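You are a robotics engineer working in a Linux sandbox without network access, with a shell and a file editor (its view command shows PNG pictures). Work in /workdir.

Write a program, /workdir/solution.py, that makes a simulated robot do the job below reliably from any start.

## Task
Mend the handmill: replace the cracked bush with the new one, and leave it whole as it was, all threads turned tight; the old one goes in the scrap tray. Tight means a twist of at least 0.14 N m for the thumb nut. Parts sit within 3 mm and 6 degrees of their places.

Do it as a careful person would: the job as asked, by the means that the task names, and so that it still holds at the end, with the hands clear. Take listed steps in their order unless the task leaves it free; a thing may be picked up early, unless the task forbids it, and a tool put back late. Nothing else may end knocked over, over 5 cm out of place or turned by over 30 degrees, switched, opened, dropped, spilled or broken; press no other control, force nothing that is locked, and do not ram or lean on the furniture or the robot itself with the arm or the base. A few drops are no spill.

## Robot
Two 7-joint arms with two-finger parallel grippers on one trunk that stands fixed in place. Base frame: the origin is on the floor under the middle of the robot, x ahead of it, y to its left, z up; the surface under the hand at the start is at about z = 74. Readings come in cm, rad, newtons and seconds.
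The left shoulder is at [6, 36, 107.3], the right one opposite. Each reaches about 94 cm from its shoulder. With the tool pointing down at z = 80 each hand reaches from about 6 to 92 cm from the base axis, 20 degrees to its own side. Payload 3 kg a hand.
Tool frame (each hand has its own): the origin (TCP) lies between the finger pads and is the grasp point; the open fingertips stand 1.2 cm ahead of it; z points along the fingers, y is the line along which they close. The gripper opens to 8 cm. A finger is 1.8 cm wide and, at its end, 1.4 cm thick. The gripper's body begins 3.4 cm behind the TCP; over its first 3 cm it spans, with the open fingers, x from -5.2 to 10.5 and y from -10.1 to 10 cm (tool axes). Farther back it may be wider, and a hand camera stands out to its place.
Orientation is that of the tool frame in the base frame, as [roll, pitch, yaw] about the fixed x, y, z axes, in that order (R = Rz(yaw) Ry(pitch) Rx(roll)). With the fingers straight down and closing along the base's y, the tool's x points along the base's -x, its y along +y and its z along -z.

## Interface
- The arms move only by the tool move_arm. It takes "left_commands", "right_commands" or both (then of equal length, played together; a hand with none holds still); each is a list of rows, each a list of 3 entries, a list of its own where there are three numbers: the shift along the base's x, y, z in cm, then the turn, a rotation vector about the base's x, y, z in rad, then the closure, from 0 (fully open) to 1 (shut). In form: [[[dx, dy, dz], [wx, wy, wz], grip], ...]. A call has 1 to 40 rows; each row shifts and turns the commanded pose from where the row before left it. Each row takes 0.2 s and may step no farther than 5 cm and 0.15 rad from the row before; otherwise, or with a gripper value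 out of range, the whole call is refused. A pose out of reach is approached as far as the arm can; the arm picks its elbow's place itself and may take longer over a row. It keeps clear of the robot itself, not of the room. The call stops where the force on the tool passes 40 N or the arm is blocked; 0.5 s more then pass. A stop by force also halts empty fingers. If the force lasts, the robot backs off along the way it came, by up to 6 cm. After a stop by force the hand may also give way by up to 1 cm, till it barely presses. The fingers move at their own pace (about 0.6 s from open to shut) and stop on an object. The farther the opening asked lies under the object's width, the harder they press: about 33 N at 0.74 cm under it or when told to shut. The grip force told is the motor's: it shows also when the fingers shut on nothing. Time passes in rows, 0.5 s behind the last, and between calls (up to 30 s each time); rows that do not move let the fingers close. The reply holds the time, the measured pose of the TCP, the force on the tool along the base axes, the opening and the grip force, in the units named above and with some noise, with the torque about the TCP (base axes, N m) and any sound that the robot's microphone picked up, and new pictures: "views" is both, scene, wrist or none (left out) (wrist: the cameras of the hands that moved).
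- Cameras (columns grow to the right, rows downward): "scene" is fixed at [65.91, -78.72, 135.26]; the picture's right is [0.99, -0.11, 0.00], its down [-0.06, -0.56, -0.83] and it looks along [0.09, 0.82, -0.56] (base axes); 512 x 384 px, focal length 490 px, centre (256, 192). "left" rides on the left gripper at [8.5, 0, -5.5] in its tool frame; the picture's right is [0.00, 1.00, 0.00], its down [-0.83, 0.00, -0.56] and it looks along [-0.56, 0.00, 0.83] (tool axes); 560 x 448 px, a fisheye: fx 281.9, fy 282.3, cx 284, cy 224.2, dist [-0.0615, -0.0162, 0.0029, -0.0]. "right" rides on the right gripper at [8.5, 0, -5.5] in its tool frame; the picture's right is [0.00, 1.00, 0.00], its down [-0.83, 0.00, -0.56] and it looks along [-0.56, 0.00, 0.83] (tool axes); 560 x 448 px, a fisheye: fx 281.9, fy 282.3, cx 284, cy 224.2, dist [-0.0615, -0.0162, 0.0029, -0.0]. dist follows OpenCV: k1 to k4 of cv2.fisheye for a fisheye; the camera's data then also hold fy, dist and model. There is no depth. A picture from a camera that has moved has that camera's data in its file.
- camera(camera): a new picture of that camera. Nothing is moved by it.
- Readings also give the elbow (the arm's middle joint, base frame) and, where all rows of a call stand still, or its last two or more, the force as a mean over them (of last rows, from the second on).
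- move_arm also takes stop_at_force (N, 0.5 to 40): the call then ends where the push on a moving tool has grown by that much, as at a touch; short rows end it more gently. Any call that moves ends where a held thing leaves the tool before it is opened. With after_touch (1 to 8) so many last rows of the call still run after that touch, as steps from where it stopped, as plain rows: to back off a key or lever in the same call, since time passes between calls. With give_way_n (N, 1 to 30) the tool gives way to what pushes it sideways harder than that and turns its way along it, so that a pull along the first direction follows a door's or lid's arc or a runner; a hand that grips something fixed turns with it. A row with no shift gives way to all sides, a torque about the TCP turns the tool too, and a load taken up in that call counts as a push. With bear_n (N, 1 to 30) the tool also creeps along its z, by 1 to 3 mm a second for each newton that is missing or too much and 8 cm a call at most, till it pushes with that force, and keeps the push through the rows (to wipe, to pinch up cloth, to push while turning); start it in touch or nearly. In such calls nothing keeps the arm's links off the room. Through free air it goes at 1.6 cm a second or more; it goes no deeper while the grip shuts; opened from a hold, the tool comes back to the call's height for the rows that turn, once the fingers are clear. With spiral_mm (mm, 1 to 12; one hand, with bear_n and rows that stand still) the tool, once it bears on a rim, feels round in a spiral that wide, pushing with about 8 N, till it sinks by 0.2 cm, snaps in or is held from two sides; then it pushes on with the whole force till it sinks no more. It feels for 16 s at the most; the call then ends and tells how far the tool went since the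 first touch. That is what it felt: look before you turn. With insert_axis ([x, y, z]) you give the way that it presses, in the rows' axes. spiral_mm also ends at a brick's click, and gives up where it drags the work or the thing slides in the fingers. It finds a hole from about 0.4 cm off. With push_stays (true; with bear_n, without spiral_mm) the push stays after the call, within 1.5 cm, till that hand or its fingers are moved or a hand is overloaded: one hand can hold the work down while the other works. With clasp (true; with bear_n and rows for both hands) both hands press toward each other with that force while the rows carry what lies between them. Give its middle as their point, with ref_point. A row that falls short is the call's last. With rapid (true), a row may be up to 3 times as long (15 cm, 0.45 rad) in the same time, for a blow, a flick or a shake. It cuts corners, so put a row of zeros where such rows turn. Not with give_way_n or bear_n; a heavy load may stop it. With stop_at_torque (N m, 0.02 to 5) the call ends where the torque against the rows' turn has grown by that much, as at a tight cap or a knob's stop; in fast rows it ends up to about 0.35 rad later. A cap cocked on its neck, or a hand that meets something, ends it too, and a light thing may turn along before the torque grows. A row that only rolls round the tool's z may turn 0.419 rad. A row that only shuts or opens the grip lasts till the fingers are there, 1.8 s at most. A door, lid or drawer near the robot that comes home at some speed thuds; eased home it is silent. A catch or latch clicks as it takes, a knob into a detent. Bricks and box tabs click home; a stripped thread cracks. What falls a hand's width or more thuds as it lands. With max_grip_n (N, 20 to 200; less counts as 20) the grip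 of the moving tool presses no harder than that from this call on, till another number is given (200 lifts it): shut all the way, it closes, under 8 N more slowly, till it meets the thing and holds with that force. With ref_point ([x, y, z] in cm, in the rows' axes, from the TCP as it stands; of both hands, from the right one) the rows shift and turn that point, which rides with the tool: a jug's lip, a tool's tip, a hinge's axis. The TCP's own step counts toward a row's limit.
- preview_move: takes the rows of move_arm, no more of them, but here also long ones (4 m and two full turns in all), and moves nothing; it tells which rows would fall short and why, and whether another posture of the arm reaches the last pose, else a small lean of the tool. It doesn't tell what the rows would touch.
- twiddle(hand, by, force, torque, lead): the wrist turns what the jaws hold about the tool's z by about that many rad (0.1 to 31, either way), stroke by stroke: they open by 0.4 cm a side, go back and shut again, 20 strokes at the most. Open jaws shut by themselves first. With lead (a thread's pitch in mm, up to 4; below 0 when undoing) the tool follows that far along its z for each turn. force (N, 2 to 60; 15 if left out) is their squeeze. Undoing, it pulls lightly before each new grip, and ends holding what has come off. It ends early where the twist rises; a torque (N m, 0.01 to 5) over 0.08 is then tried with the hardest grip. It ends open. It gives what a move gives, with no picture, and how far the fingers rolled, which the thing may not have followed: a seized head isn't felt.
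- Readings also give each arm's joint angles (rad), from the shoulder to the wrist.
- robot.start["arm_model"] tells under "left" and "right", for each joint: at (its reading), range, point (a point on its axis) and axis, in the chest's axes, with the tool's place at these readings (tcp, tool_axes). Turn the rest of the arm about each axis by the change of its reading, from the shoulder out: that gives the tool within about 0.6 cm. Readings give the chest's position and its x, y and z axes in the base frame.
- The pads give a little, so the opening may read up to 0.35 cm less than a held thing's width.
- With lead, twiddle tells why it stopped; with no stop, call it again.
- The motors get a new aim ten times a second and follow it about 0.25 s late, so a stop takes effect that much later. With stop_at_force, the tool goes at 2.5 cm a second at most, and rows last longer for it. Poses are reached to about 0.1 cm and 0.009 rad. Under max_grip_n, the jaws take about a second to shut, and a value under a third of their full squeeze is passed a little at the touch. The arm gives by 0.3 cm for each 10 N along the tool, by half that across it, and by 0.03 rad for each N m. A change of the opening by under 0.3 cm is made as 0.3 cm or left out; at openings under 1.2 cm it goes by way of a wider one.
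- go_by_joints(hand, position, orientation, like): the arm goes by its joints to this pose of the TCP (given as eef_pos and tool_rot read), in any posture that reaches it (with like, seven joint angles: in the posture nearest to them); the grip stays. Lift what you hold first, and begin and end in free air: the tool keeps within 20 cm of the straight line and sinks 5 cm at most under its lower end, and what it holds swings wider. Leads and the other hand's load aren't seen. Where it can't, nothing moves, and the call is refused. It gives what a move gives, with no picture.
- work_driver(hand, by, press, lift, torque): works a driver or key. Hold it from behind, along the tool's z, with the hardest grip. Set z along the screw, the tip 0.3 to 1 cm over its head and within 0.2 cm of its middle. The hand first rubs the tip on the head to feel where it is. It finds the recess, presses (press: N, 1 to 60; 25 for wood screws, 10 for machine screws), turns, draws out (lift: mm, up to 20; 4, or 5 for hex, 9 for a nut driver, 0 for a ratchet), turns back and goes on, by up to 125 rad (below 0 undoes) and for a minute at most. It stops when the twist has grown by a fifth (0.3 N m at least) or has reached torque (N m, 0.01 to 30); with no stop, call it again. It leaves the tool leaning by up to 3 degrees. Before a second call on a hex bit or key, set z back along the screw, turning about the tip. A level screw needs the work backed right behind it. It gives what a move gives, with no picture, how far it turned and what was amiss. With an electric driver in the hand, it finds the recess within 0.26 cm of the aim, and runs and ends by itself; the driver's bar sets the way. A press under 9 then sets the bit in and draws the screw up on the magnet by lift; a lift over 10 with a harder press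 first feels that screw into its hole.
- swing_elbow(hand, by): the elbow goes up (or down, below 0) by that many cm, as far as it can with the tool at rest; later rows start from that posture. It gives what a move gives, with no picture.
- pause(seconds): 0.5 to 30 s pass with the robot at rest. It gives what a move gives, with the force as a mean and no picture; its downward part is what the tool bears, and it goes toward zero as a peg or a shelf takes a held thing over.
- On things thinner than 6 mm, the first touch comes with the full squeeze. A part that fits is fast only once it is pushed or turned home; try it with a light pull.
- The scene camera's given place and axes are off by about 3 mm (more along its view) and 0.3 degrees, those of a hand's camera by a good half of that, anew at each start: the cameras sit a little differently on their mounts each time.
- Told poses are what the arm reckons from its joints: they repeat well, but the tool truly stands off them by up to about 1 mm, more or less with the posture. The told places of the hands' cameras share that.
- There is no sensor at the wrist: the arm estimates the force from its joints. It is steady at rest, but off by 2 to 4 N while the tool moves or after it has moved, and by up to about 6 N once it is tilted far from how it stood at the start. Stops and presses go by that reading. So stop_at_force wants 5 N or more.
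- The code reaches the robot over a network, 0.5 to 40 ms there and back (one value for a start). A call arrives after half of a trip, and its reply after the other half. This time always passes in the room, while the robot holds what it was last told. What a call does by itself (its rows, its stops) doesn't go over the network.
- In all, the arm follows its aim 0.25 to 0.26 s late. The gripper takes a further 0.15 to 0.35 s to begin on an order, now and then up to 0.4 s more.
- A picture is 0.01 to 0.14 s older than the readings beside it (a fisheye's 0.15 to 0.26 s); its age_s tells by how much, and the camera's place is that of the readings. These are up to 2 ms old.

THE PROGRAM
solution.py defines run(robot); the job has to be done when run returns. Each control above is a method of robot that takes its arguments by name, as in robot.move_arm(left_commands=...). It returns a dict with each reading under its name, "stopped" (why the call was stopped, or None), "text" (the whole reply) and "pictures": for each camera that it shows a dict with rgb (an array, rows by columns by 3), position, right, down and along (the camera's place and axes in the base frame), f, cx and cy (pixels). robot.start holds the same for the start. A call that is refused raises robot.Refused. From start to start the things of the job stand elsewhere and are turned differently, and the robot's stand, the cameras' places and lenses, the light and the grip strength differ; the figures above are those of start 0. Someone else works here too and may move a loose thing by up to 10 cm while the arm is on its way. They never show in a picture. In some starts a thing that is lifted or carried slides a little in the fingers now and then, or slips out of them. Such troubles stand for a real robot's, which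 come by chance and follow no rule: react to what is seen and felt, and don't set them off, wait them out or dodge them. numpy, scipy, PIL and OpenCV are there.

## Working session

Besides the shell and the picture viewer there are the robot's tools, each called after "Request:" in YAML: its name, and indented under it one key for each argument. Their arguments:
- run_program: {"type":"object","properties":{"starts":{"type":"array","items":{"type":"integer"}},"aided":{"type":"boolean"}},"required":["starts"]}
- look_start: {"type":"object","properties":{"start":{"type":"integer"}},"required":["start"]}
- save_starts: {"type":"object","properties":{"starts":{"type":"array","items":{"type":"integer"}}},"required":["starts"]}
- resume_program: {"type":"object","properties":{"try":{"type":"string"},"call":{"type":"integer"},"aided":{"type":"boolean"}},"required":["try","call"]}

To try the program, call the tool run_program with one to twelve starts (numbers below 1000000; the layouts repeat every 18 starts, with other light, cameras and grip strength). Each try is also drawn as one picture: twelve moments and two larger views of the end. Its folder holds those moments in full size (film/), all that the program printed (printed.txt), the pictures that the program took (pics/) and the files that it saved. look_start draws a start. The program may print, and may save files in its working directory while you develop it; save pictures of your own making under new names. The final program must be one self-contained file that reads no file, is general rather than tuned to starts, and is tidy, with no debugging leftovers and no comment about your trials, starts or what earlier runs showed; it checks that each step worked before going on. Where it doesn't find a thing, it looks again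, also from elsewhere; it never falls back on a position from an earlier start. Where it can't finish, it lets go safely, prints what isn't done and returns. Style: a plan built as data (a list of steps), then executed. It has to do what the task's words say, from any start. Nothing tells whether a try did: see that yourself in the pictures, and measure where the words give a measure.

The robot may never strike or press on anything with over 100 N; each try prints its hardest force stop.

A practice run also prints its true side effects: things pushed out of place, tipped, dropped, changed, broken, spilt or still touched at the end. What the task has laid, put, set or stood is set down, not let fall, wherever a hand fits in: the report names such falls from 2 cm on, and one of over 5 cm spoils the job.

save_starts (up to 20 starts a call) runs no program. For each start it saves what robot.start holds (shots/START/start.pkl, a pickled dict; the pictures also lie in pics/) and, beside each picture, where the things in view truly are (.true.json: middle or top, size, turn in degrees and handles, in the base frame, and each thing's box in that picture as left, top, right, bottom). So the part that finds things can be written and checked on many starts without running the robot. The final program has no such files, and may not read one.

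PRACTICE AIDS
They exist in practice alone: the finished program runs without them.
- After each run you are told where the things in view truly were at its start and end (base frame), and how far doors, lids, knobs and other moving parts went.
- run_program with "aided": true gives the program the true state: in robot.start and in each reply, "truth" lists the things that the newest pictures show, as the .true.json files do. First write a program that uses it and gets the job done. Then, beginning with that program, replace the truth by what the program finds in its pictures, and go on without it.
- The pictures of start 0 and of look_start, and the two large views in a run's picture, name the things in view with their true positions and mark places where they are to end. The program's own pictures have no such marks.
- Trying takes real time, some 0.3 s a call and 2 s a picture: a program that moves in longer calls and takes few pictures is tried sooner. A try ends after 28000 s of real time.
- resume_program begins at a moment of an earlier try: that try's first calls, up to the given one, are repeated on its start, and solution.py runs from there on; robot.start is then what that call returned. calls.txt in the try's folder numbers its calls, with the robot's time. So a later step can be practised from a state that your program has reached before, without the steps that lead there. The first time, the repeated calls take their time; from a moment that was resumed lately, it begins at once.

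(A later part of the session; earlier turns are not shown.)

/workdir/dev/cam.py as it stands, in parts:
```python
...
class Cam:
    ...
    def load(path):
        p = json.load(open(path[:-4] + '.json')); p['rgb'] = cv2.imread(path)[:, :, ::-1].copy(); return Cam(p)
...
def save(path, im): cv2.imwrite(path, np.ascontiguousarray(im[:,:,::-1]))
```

```bash
cd /workdir; ls -l --time-style=full-iso runs/011*/printed.txt | awk '{print $7,$9}'; ls runs/011_start18
```

```text
00:49:38.776336332 runs/011_start18/printed.txt
00:49:43.492336120 runs/011_start19/printed.txt
00:50:19.316334511 runs/011_start20/printed.txt
00:50:33.224333887 runs/011_start21/printed.txt
00:50:34.260333840 runs/011_start23/printed.txt
00:50:23.180334338 runs/011_start24/printed.txt
00:49:06.068337801 runs/011_start27/printed.txt
00:49:10.464337604 runs/011_start28/printed.txt
00:49:51.528335759 runs/011_start32/printed.txt
00:49:39.408336304 runs/011_start33/printed.txt
00:48:54.868338304 runs/011_start34/printed.txt
00:48:56.972338209 runs/011_start35/printed.txt
calls.txt
film
film.png
log.pkl
pics
printed.txt
solution.py
```

```bash
cd /workdir; ls; cat dev/base.py; cat dev/cam.py; cat dev/sheet.py; cat dev/e8.py
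```

```text
dev
pics
runs
shots
solution.py
start0
tmp
import numpy as np, math, json, pickle
from scipy.spatial.transform import Rotation as Rot
import cv2

def down(yaw_deg=0.0, tilt_deg=0.0):
    """tool down; yaw 0 = camera on robot side. tilt>0 swings fingers forward (away from camera side)"""
    return Rot.from_euler('z', yaw_deg, degrees=True) * Rot.from_euler('y', -tilt_deg, degrees=True) * Rot.from_matrix(np.diag([-1., 1., -1.]))

class Arm:
    def __init__(s, robot, hand):
        s.r, s.h = robot, hand
        s.last = robot.start
        g = s.last[hand + '_finger_gap']
        s.grip = 1.0 if s.last[hand + '_finger_force'] > 5 else float(np.clip(1 - g / 8, 0, 1))
        s.sync()
    def sync(s): s.cp, s.cr = s.pos, s.rot
    @property
    def pos(s): return np.array(s.last[s.h + '_eef_pos'], float)
    @property
    def rot(s): return Rot.from_euler('xyz', s.last[s.h + '_tool_rot'])
    @property
    def F(s): return np.array(s.last[s.h + '_wrist_force'], float)
    @property
    def gap(s): return s.last[s.h + '_finger_gap']
    def rows(s, pos=None, rot=None, step=4.0, astep=0.14, grip=None):
        d = np.zeros(3) if pos is None else np.array(pos, float) - s.cp
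        w = np.zeros(3) if rot is None else (rot * s.cr.inv()).as_rotvec()
        n = max(1, int(math.ceil(max(np.linalg.norm(d) / step, np.linalg.norm(w) / astep))))
        if grip is not None: s.grip = grip
        return [[(d / n).tolist(), (w / n).tolist(), s.grip] for _ in range(n)]
    def send(s, rows, **kw):
        while rows:
            s.last = s.r.move_arm(**{s.h + '_commands': rows[:40]}, **kw)
            for d, w, g in rows[:40]:
                s.cp = s.cp + np.array(d); s.cr = Rot.from_rotvec(w) * s.cr; s.grip = g
            rows = rows[40:]
            if s.last['stopped'] or 'out of reach' in s.last['text'] or 'bear_n' in kw:
                s.sync(); break
        return s.last
    def go(s, pos=None, rot=None, step=4.0, astep=0.14, grip=None, **kw):
        return s.send(s.rows(pos, rot, step, astep, grip), **kw)
    def by(s, d, **kw): return s.go(s.cp + np.array(d, float), **kw)
    def jaw(s, gap, **kw):
        s.grip = float(np.clip(1 - gap / 8.0, 0, 1))
        return s.send([[[0,0,0],[0,0,0],s.grip]], **kw)
    def rest(s, t=0.5): s.last = s.r.pause(seconds=t)
    def show(s, tag=''):
        l = s.last; h = s.h
        print(tag, 't', l['clock'], 'pos', l[h+'_eef_pos'], 'err', np.round(s.pos - s.cp, 2).tolist(), np.round((s.rot * s.cr.inv()).as_rotvec(), 3).tolist(), 'F', l[h+'_wrist_force'], 'T', l[h+'_ft_torque'], 'gap', l[h+'_finger_gap'], 'gf', l[h+'_finger_force'], (l['stopped'] or '')[:90])
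        extra = [x for x in l['text'].split('\n') if not x.startswith(('left_','right_','clock','chest','pictures')) and 'joints allow' not in x and x != l['stopped']]
        if extra: print('    ', extra)

def tell(reply, *names):
    T = truth(reply)
    for n in names:
        if n in T: print('      ', n, T[n]['centre'], 'yaw', T[n]['yaw'], 'tilt', T[n]['tilt'], T[n]['foot_top_z'])

def truth(reply):
    T = {}
    t = reply.get('truth')
    if isinstance(t, dict): t = t.get('things', t)
    for x in t or []:
        if 'centre' in x: T[x['name']] = x
    return T
import numpy as np, cv2, json
class Cam:
    def __init__(s, p):
        s.p = p
        s.c = np.array(p['position'], float)
        R = np.array([p['right'], p['down'], p['along']], float)
        u,_,vt = np.linalg.svd(R); s.R = u@vt
        s.fx = p['f']; s.fy = p.get('fy', p['f']); s.cx = p['cx']; s.cy = p['cy']
        s.k = np.array(p['dist']) if p.get('model') == 'fisheye' else None
        s.rgb = p.get('rgb')
    @staticmethod
    def load(path):
        p = json.load(open(path[:-4] + '.json')); p['rgb'] = cv2.imread(path)[:, :, ::-1].copy(); return Cam(p)
    def project(s, P):
        q = (np.asarray(P, float) - s.c) @ s.R.T
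        if s.k is None:
            return np.stack([s.fx*q[...,0]/q[...,2]+s.cx, s.fy*q[...,1]/q[...,2]+s.cy], -1)
        r = np.hypot(q[...,0], q[...,1]); t = np.arctan2(r, q[...,2]); t2=t*t
        td = t*(1+t2*(s.k[0]+t2*(s.k[1]+t2*(s.k[2]+t2*s.k[3]))))
        m = td/np.maximum(r,1e-9)
        return np.stack([s.fx*q[...,0]*m+s.cx, s.fy*q[...,1]*m+s.cy], -1)
    def ray(s, uv):
        uv = np.asarray(uv, float)
        x = (uv[...,0]-s.cx)/s.fx; y = (uv[...,1]-s.cy)/s.fy
        if s.k is None: d = np.stack([x,y,np.ones_like(x)],-1)
        else:
            td = np.hypot(x,y); t = td.copy()
            for _ in range(20):
                t2=t*t; t = td/(1+t2*(s.k[0]+t2*(s.k[1]+t2*(s.k[2]+t2*s.k[3]))))
            m = np.sin(t)/np.maximum(td,1e-9)
            d = np.stack([x*m,y*m,np.cos(t)],-1)
        d = d@s.R
        return d/np.linalg.norm(d,axis=-1,keepdims=True)
    def on_z(s, uv, z):
        d = s.ray(uv); return s.c + d*((z-s.c[2])/d[...,2])[...,None]
    def plane(s, o, ex, ey, half, res):
        n = int(round(half/res)); g = np.arange(-n,n+1)*res
        P = np.array(o,float) + g[None,:,None]*np.array(ex,float) + g[:,None,None]*np.array(ey,float)
        uv = s.project(P).astype(np.float32)
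        return cv2.remap(s.rgb, uv[...,0], uv[...,1], cv2.INTER_CUBIC)
def grid(im, half, res, step=1.0):
    im = im.copy(); n=int(round(half/res)); ov=im.copy()
    for k in range(-int(half/step), int(half/step)+1):
        p = int(round(n+k*step/res)); col=(0,255,255) if k else (255,0,0)
        cv2.line(ov,(p,0),(p,2*n),col,1); cv2.line(ov,(0,p),(2*n,p),col,1)
        cv2.putText(im,'%g'%(k*step),(p+2,12),0,0.4,(255,255,255),1); cv2.putText(im,'%g'%(-k*step),(2,p-2),0,0.4,(255,255,255),1)
    return cv2.addWeighted(im,0.7,ov,0.3,0)
def gam(im,g=0.6): return (255*(im/255.)**g).astype(np.uint8)
def save(path, im): cv2.imwrite(path, np.ascontiguousarray(im[:,:,::-1]))
import sys, cv2, numpy as np
# usage: sheet.py out cols scale crop(x0,y0,x1,y1 or -) files...
out, cols, scale, crop = sys.argv[1], int(sys.argv[2]), float(sys.argv[3]), sys.argv[4]
ims=[]
for f in sys.argv[5:]:
    im=cv2.imread(f)
    if crop!='-':
        x0,y0,x1,y1=map(int,crop.split(','))
        im=im[y0:y1,x0:x1]
    im=cv2.resize(im,None,fx=scale,fy=scale,interpolation=cv2.INTER_CUBIC if scale>1 else cv2.INTER_AREA)
    cv2.putText(im,'/'.join(f.split('/')[-3:]).replace('pics/','')[-30:],(3,14),0,0.45,(255,255,255),1)
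    ims.append(im)
h=max(i.shape[0] for i in ims); w=max(i.shape[1] for i in ims)
ims=[cv2.copyMakeBorder(i,0,h-i.shape[0],0,w-i.shape[1],0) for i in ims]
while len(ims)%cols: ims.append(np.zeros_like(ims[0]))
cv2.imwrite(out,np.vstack([np.hstack(ims[i:i+cols]) for i in range(0,len(ims),cols)]))
SH = {'right': np.array([6, -36, 107.3]), 'left': np.array([6, 36, 107.3])}
def slack(h, p, R):
    z = R.as_matrix()[:, 2]
    v = np.array(p) - 20.7 * z - SH[h]
    al = v @ z; pe = np.linalg.norm(v - al * z)
    return 71.9 - math.hypot(al, pe - 8.8)
def rho(h, p): return math.degrees(math.atan2(p[1] - SH[h][1], p[0] - SH[h][0]))
def lean(h, p, yaw, m=1.0):
    r = math.radians(rho(h, p))
    for t in range(0, 60, 2):
        R = Rot.from_rotvec(math.radians(t) * np.array([math.sin(r), -math.cos(r), 0])) * down(yaw)
        if slack(h, p, R) > m: return R, t
    return None, None
LOG = []
def run(robot):
    T = truth(robot.start)
    a = Arm(robot, 'right'); l = Arm(robot, 'left')
    def snap(arm, tag):
        arm.send([[[0,0,0],[0,0,0],arm.grip]] * 2, views='wrist')
        T.update(truth(arm.last))
        LOG.append(dict(tag=tag, hand=arm.h, pic=arm.last['pictures'][arm.h], pos=arm.pos, rot=arm.rot.as_matrix(), truth=dict(T), gap=arm.gap))
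    l.go([56, 22, 111], down(0)); a.go([56, -22, 111], down(0))
    snap(l, 'survey'); snap(a, 'survey')
    l.go([45, 38, 108])
    c = np.array(T['bed stone']['centre']); c[2] = 93.5
    r = rho('right', c)
    for dy in [0, 90, 175, -0.01]:
        p = c + np.array([0, 0, 0 if dy >= 0 else 6])
        R, t = lean('right', p, r + dy)
        a.go(p, R, astep=0.149); snap(a, 'mill%d' % dy); a.show('mill')
    b = np.array(T['new bush']['centre']); b[2] = 77.4
    arm = a if np.linalg.norm(b - SH['right']) < np.linalg.norm(b - SH['left']) + 3 else l
    if arm is l: a.go([45, -38, 108], down(0))
    R, t = lean(arm.h, b, rho(arm.h, b), 0.6)
    print('bush', b, arm.h, t)
    arm.go(b + [0, 0, 22], R, grip=0.4); snap(arm, 'bush22'); arm.show('b22'); tell(arm.last, 'new bush')
    b = np.array(T['new bush']['centre']); b[2] = 77.4
    arm.go(b + [0, 0, 7], R); snap(arm, 'bush7'); arm.show('b7'); tell(arm.last, 'new bush')
    b = np.array(T['new bush']['centre']); b[2] = 77.4
    arm.go(b + [0, 0, 2], R, stop_at_force=12); arm.show('b2')
    arm.go(b, R, stop_at_force=12); snap(arm, 'bush0'); arm.show('b0'); tell(arm.last, 'new bush')
    arm.jaw(0); snap(arm, 'held0'); arm.show('held')
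    arm.go(b + [0, 0, 18]); snap(arm, 'held1'); arm.show('held'); tell(arm.last, 'new bush')
    arm.go([60, 0, 95.4]); snap(arm, 'held2'); arm.show('held'); tell(arm.last, 'new bush')
    arm.go(b + [0, 0, 18]); arm.go(b + [0, 0, 0.1]); snap(arm, 'held3'); arm.show('held'); tell(arm.last, 'new bush')
    arm.jaw(4.5); arm.go(b + [0, 0, 18])
    pickle.dump(LOG, open('log.pkl', 'wb'))
```

```bash
cd /workdir; ls runs; ls runs/011_start18 runs/011_start18/pics; cat shots/0/pics/000_right.true.json | head -80; ls shots/0 shots/0/pics
```

```text
002_start10
003_start4
004_start8
005_start8
006_start8
007_start8
008_start8
009_start8
010_start15
010_start3
011_start18
011_start19
011_start20
011_start21
011_start23
011_start24
011_start27
011_start28
011_start32
011_start33
011_start34
011_start35
runs/011_start18:
calls.txt
film
film.png
log.pkl
pics
printed.txt
solution.py

runs/011_start18/pics:
000_left.json
000_left.png
000_right.json
000_right.png
000_scene.json
000_scene.png
003_left.json
003_left.png
004_right.json
004_right.png
008_right.json
008_right.png
011_right.json
011_right.png
013_right.json
013_right.png
016_right.json
016_right.png
018_right.json
018_right.png
020_right.json
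020_right.png
024_right.json
024_right.png
027_right.json
027_right.png
029_right.json
029_right.png
032_right.json
032_right.png
035_right.json
035_right.png
{"time_s": 0.0, "things": [{"name": "bed stone", "centre": [78.9, -14.6, 79.6], "size": [17.8, 17.8, 11.2], "yaw": -36.0, "tilt": 0, "foot_top_z": [74.0, 85.2], "box": [323, 244, 417, 321]}, {"name": "new bush", "centre": [72.4, -31.6, 75.8], "size": [2.5, 2.5, 3.6], "yaw": 96.0, "tilt": 0, "foot_top_z": [74.0, 77.6], "box": [274, 247, 288, 272]}, {"name": "runner stone", "centre": [78.9, -14.6, 84.5], "size": [11.2, 10.9, 10.8], "yaw": 114.0, "tilt": 0, "foot_top_z": [79.0, 89.9], "handles": [[77.2, -10.8, 87.0]], "box": [342, 274, 406, 331]}, {"name": "thumb nut", "centre": [78.9, -14.6, 84.9], "size": [2.9, 2.9, 2.1], "yaw": -36.0, "tilt": 0, "foot_top_z": [83.9, 86.0], "box": [370, 311, 385, 330]}, {"name": "cracked bush", "centre": [78.9, -14.6, 80.8], "size": [2.5, 2.5, 3.6], "yaw": -36.0, "tilt": 0, "foot_top_z": [79.0, 82.6]}, {"name": "scrap tray", "top": [89.0, 16.6, 74.4], "size": [11.4, 8.4], "yaw": -59.0}, {"name": "scrap tray", "centre": [89.0, 16.6, 75.1], "size": [12.0, 9.0, 2.2], "yaw": -59.0, "tilt": 0, "foot_top_z": [74.0, 76.2], "box": [444, 277, 488, 319]}]}shots/0:
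pics
start.pkl

shots/0/pics:
000_left.json
000_left.png
000_left.true.json
000_right.json
000_right.png
000_right.true.json
000_scene.json
000_scene.png
000_scene.true.json
```

```bash
cd /workdir; python3 dev/sheet.py tmp/s1.png 4 0.85 - runs/011_start18/pics/0{03_left,04_right,08_right,11_right,13_right,16_right,18_right,20_right,24_right,27_right,29_right,32_right}.png
```

```text
(no output)
```

View /workdir/tmp/s1.png

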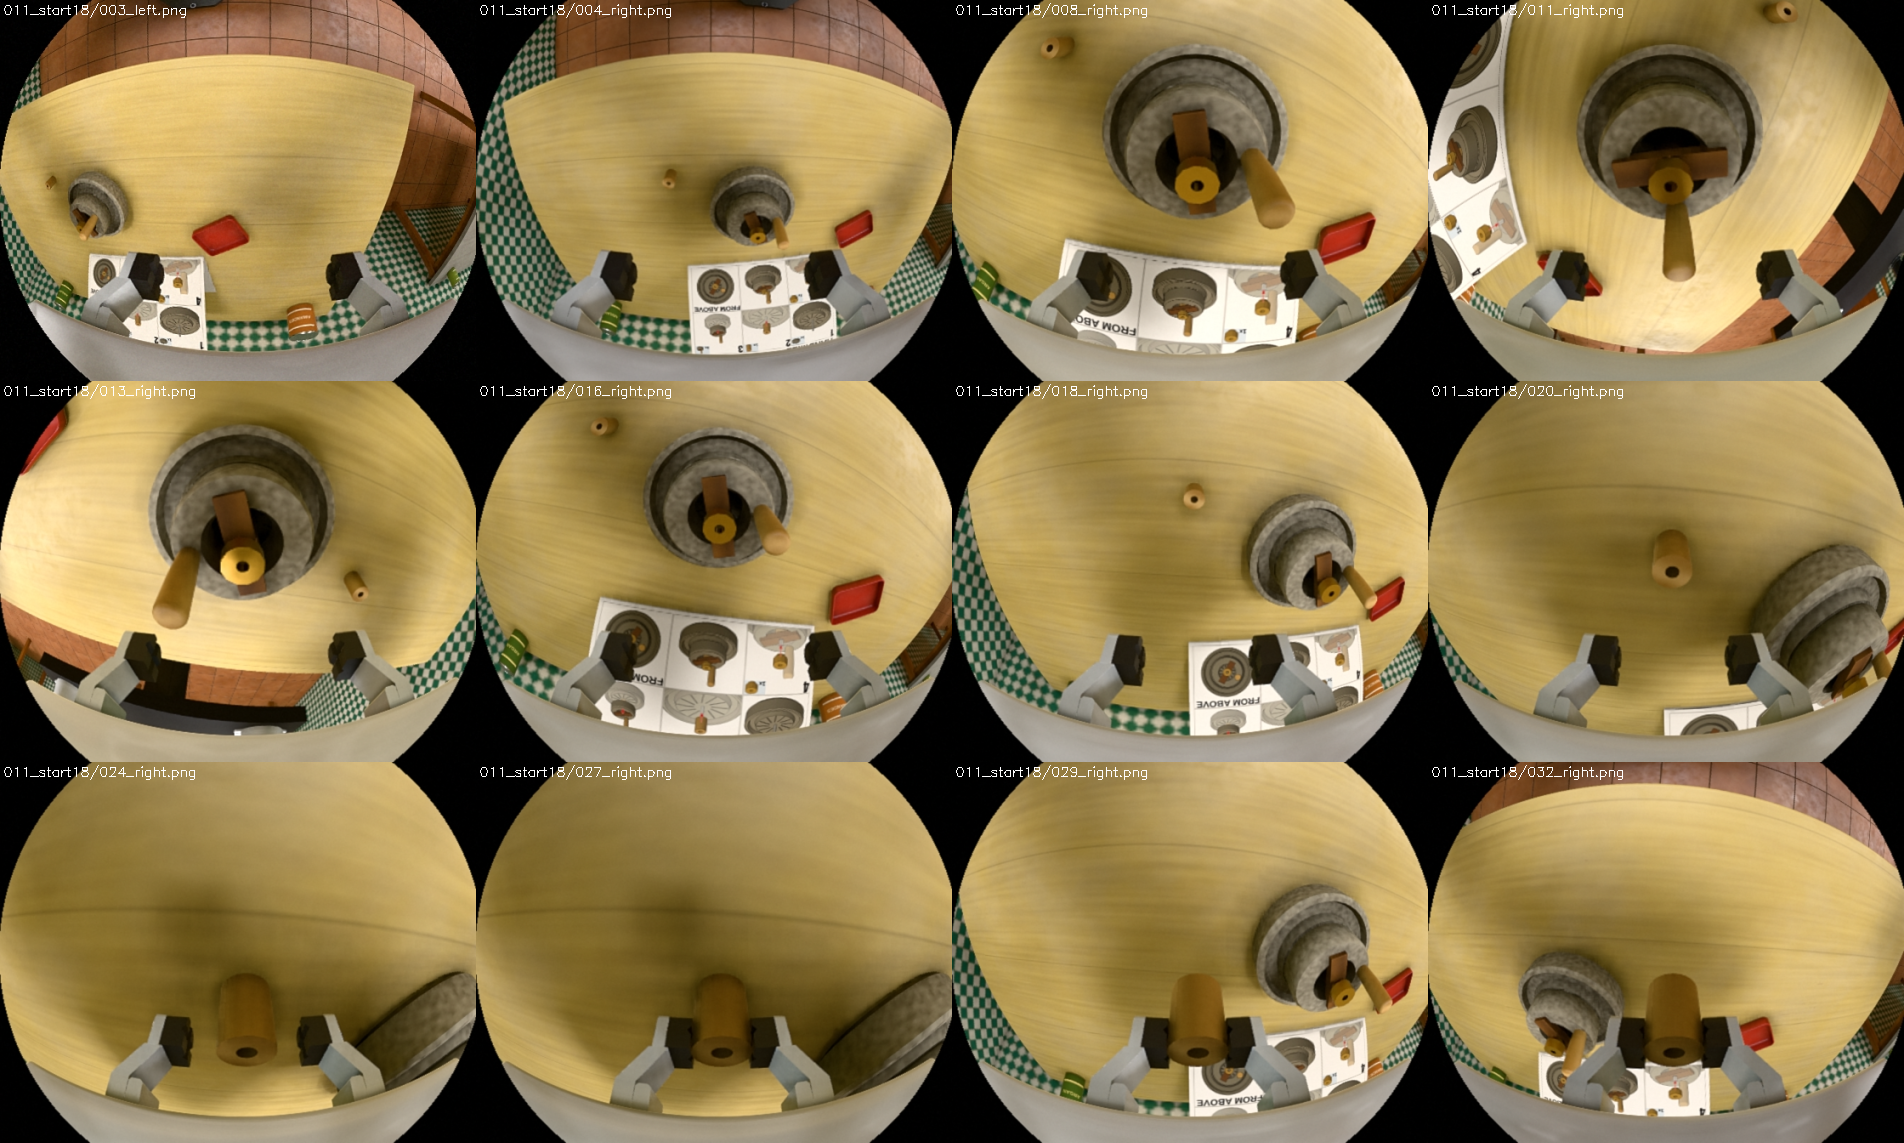

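```bash
cd /workdir; python3 dev/sheet.py tmp/s1.png 4 0.85 - runs/011_start*/pics/004_right.png; python3 - <<'E'
import pickle,glob,sys
sys.path.insert(0,'dev')
from cam import *
ims=[]
for d in sorted(glob.glob('runs/011_start*')):
    L=pickle.load(open(d+'/log.pkl','rb'))
    e=[x for x in L if x['tag']=='mill0'][0]
    ims.append(e['pic']['rgb'][30:330,130:430])
save('tmp/s2.png',cv2.resize(np.vstack([np.hstack(ims[i:i+4]) for i in range(0,12,4)]),None,fx=1.4,fy=1.4,interpolation=cv2.INTER_CUBIC))
E
```

```text
(no output)
```

View /workdir/tmp/s1.png

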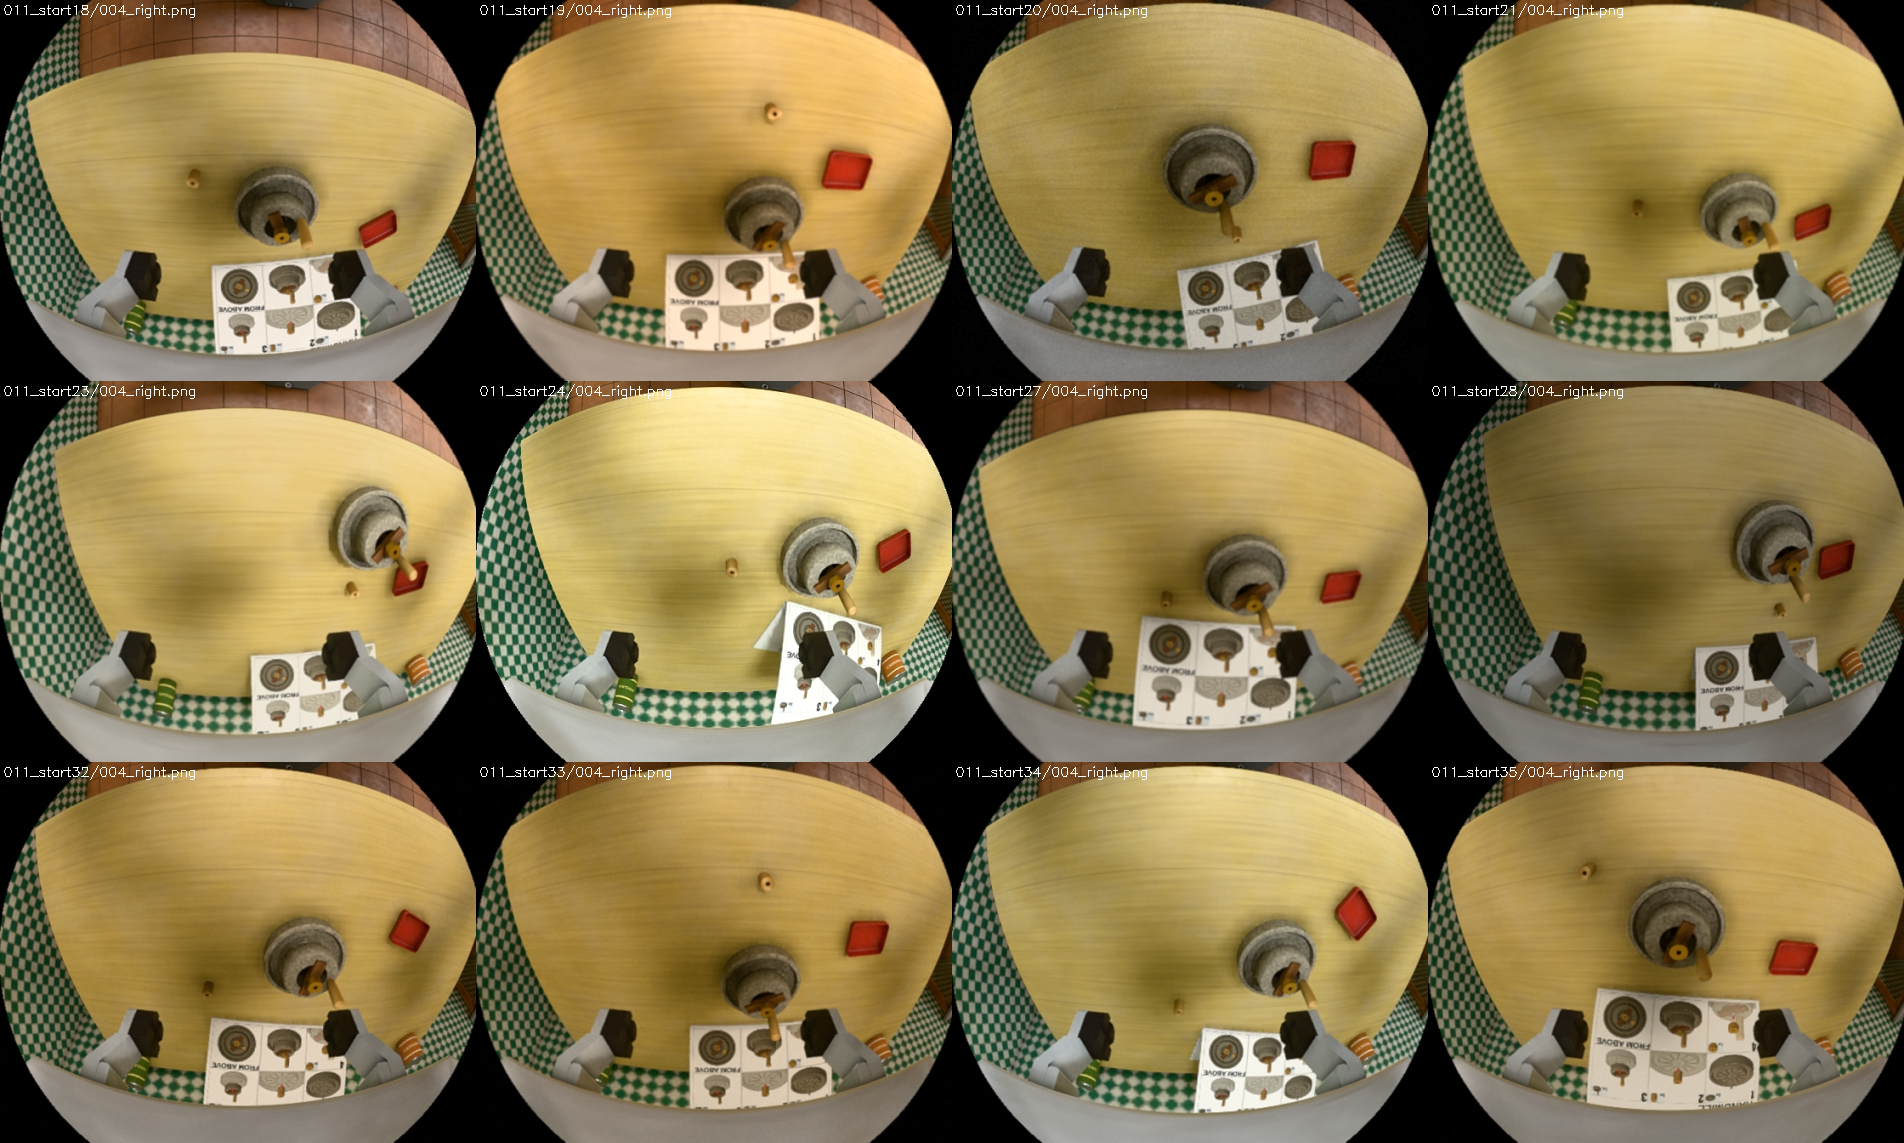

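View /workdir/tmp/s2.png

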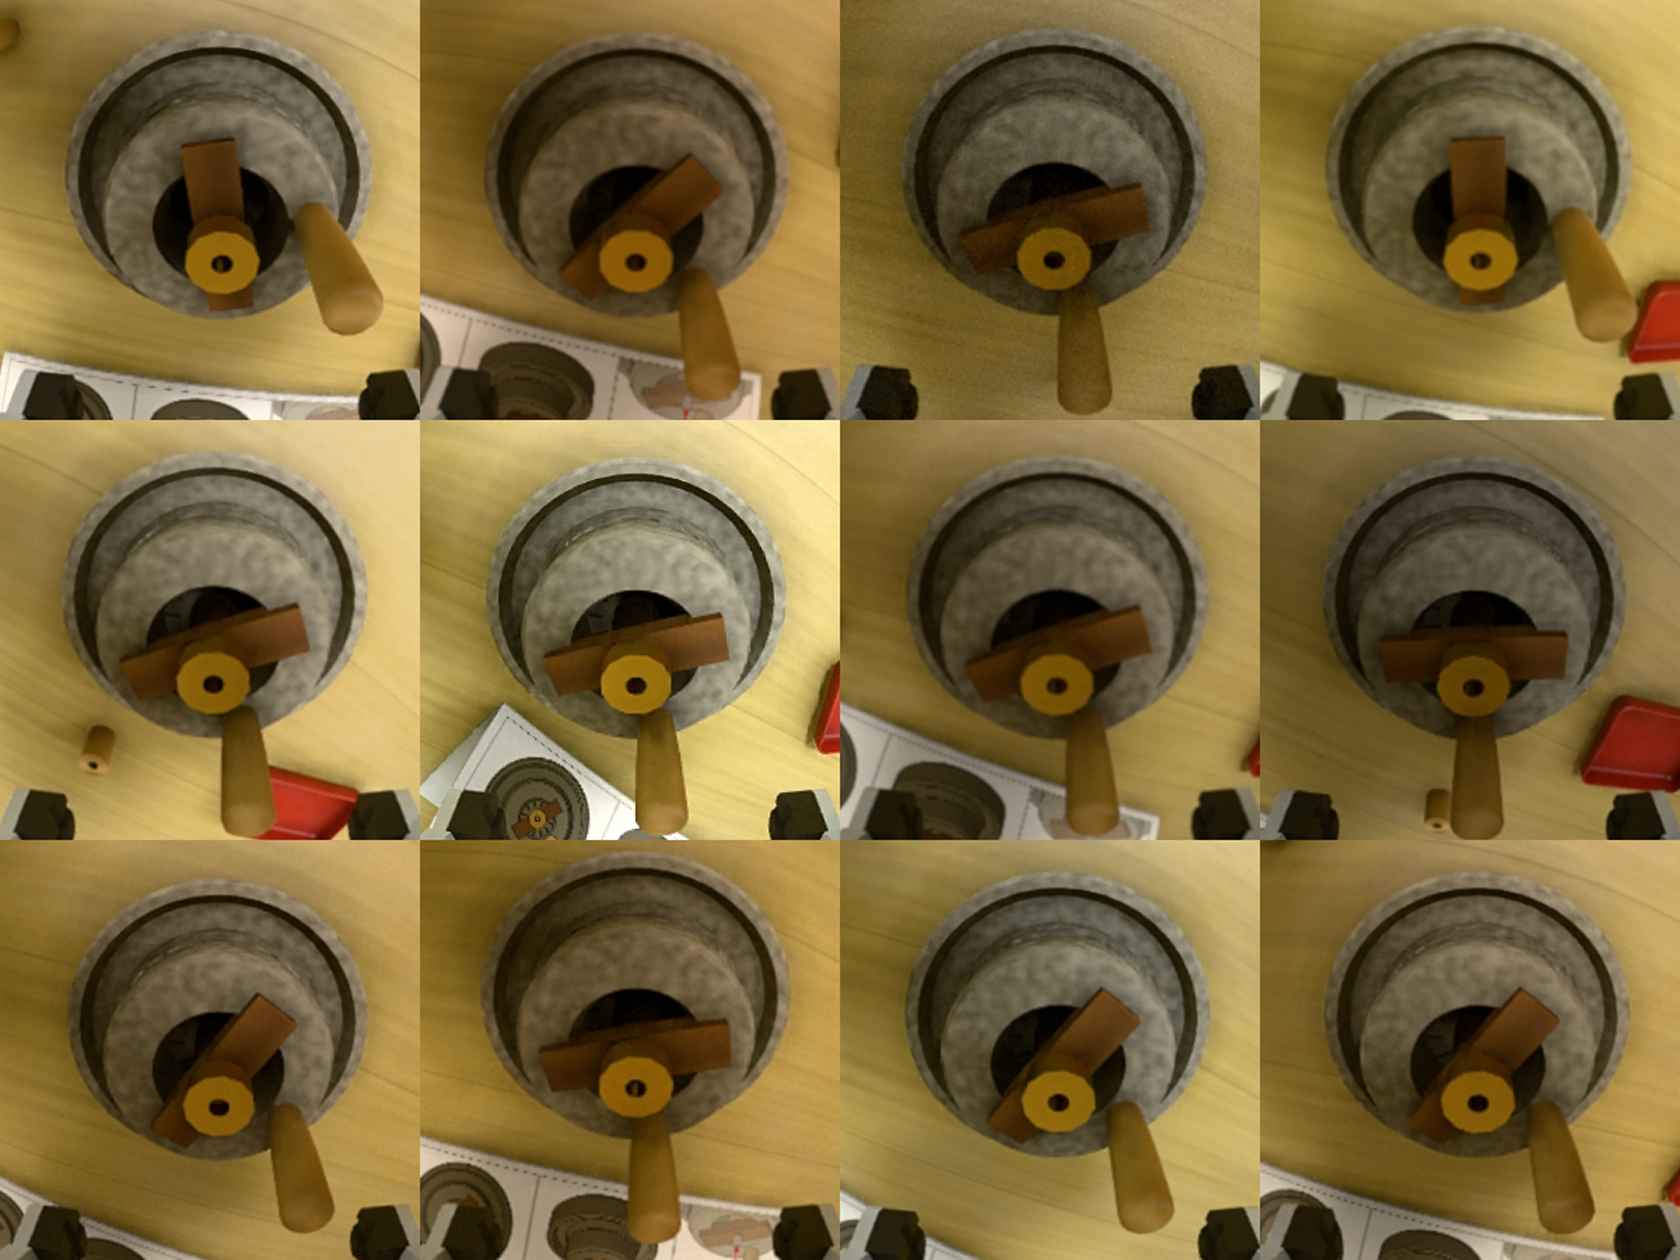

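```bash
cd /workdir; ls runs/006_start8/pics runs/007_start8/pics | grep png | tr '\n' ' '; cat > tmp/c1.py <<'E'
import pickle,glob,sys
sys.path.insert(0,'dev')
from cam import *
def feats(rgb):
    f=cv2.GaussianBlur(rgb.astype(np.float32),(0,0),1.0)+8
    l=np.log(f)
    a=l[...,0]-l[...,1]; b=l[...,1]-l[...,2]
    m=(b>0.3)&(f[...,1]>60)
    a0,b0=np.median(a[m]),np.median(b[m])
    return a-a0,b-b0,a0,b0
rows=[]
for s in [19,20,24,28]:
    L=pickle.load(open('runs/011_start%d/log.pkl'%s,'rb'))
    row=[]
    for e in [L[1],[x for x in L if x['tag']=='bush22'][0]]:
        rgb=e['pic']['rgb']; a,b,a0,b0=feats(rgb); print(s,round(a0,2),round(b0,2))
        c=(slice(60,340),slice(160,480))
        row+= [rgb[c], np.repeat(np.clip(128+a*500,0,255).astype(np.uint8)[c][...,None],3,2), np.repeat(np.clip(128+b*180,0,255).astype(np.uint8)[c][...,None],3,2)]
    rows.append(np.hstack(row))
save('tmp/s1.png',np.vstack(rows))
E
python3 tmp/c1.py
```

```text
116_right.png 117_right.png 120_right.png 122_right.png 123_right.png 124_right.png 125_right.png 127_right.png 128_right.png 131_right.png 132_right.png 133_right.png 134_right.png 136_right.png 136_scene.png 138_right.png 139_right.png 140_right.png 141_right.png 142_right.png 144_right.png 145_right.png 146_right.png 147_right.png 148_right.png 150_right.png 151_right.png 154_right.png 155_right.png 158_right.png 159_right.png 160_right.png 161_right.png 162_right.png 164_right.png 166_right.png 167_right.png 169_right.png 170_right.png 172_right.png 173_right.png 175_right.png 176_right.png 178_right.png 179_right.png 180_right.png 181_right.png 182_right.png 184_right.png 187_right.png 189_right.png 197_right.png 198_right.png 200_right.png 201_right.png 203_right.png 204_right.png 206_right.png 207_right.png 208_right.png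 210_right.png 217_right.png 218_right.png 220_right.png 222_right.png 224_right.png 225_right.png 227_right.png 228_right.png 19 0.23 0.59
19 0.23 0.59
20 0.15 0.55
20 0.15 0.57
24 0.1 0.48
24 0.1 0.51
28 0.15 0.54
28 0.17 0.6
```

View /workdir/tmp/s1.png

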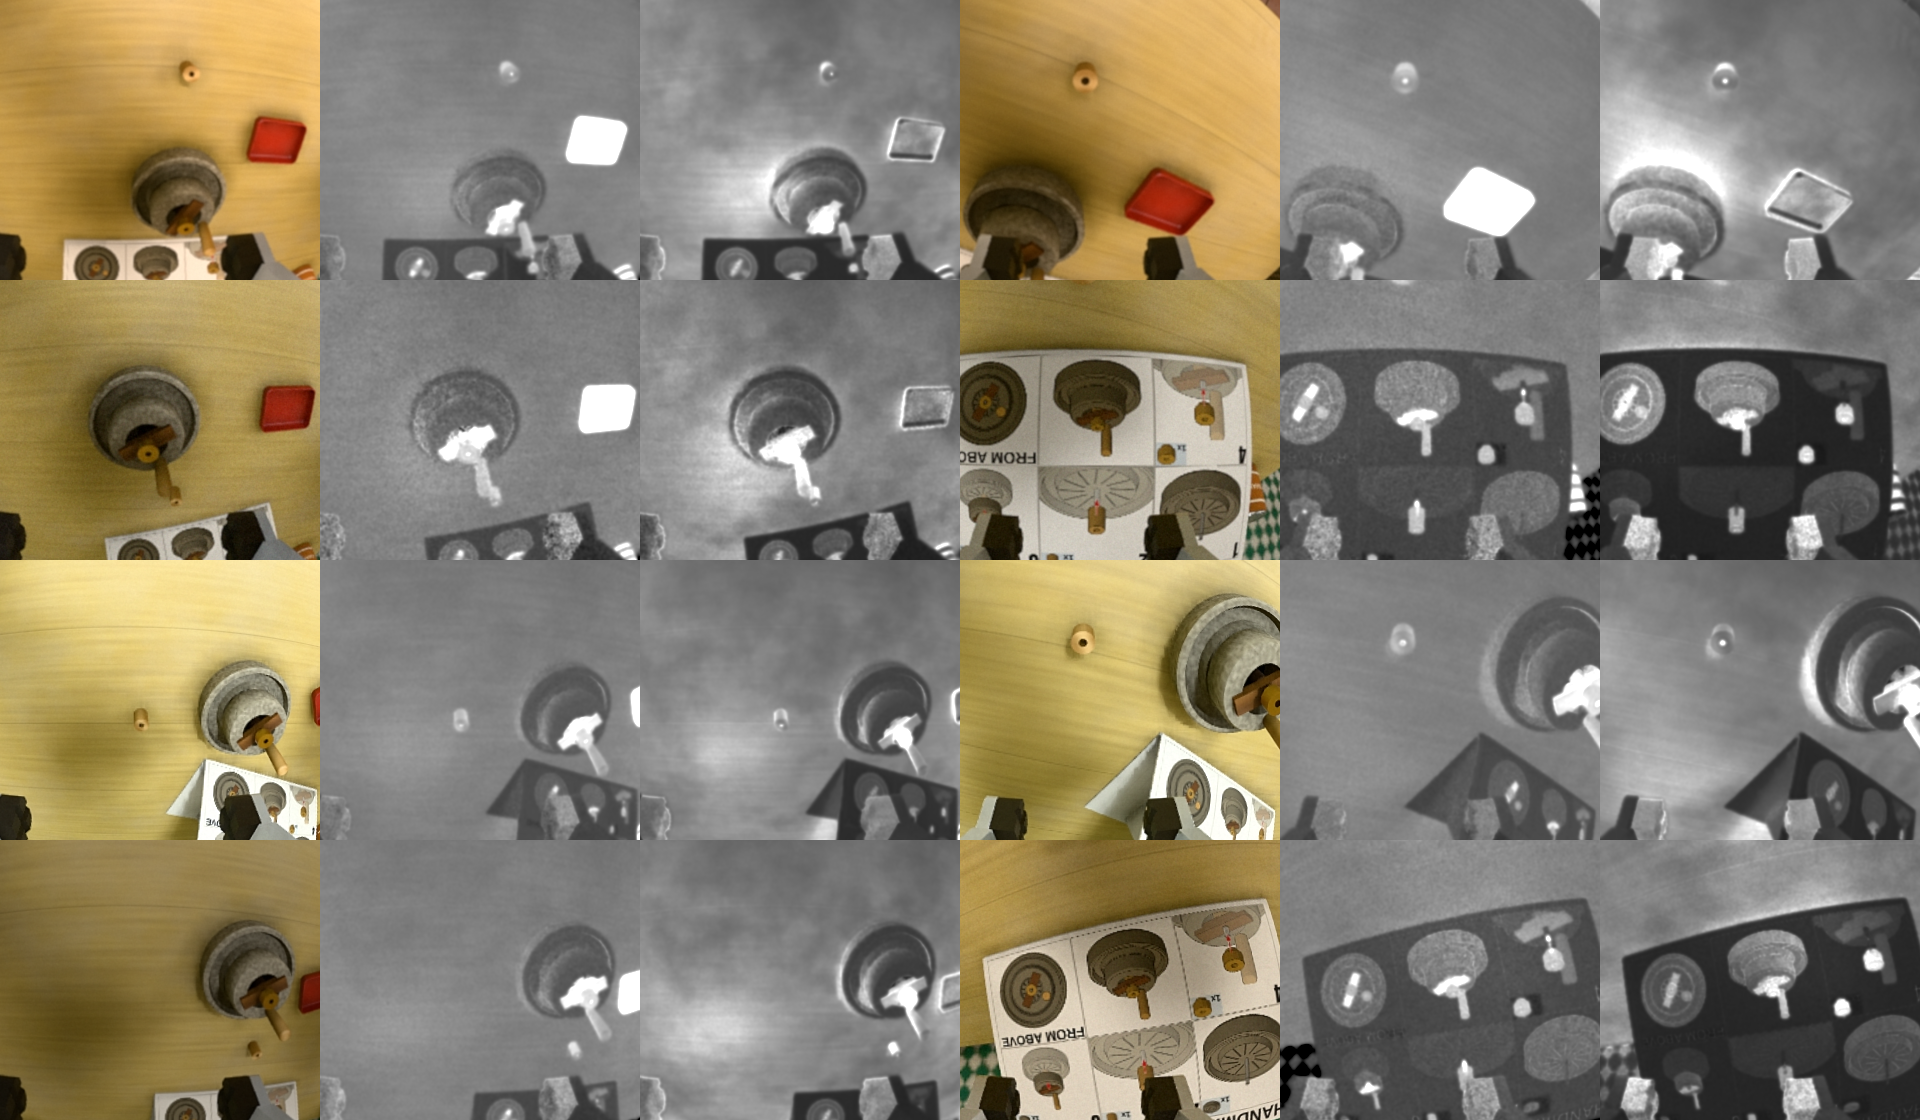

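```bash
cd /workdir; ls runs/006_start8/pics | grep png | tr '\n' ' '; echo; python3 dev/sheet.py tmp/s1.png 8 0.43 - $(ls runs/006_start8/pics/*right.png | tail -40)
```

```text
116_right.png 117_right.png 120_right.png 122_right.png 123_right.png 124_right.png 125_right.png 127_right.png 128_right.png 131_right.png 132_right.png 133_right.png 134_right.png 136_right.png 136_scene.png 138_right.png 139_right.png 140_right.png 141_right.png 142_right.png 144_right.png 145_right.png 146_right.png 147_right.png 148_right.png 
```

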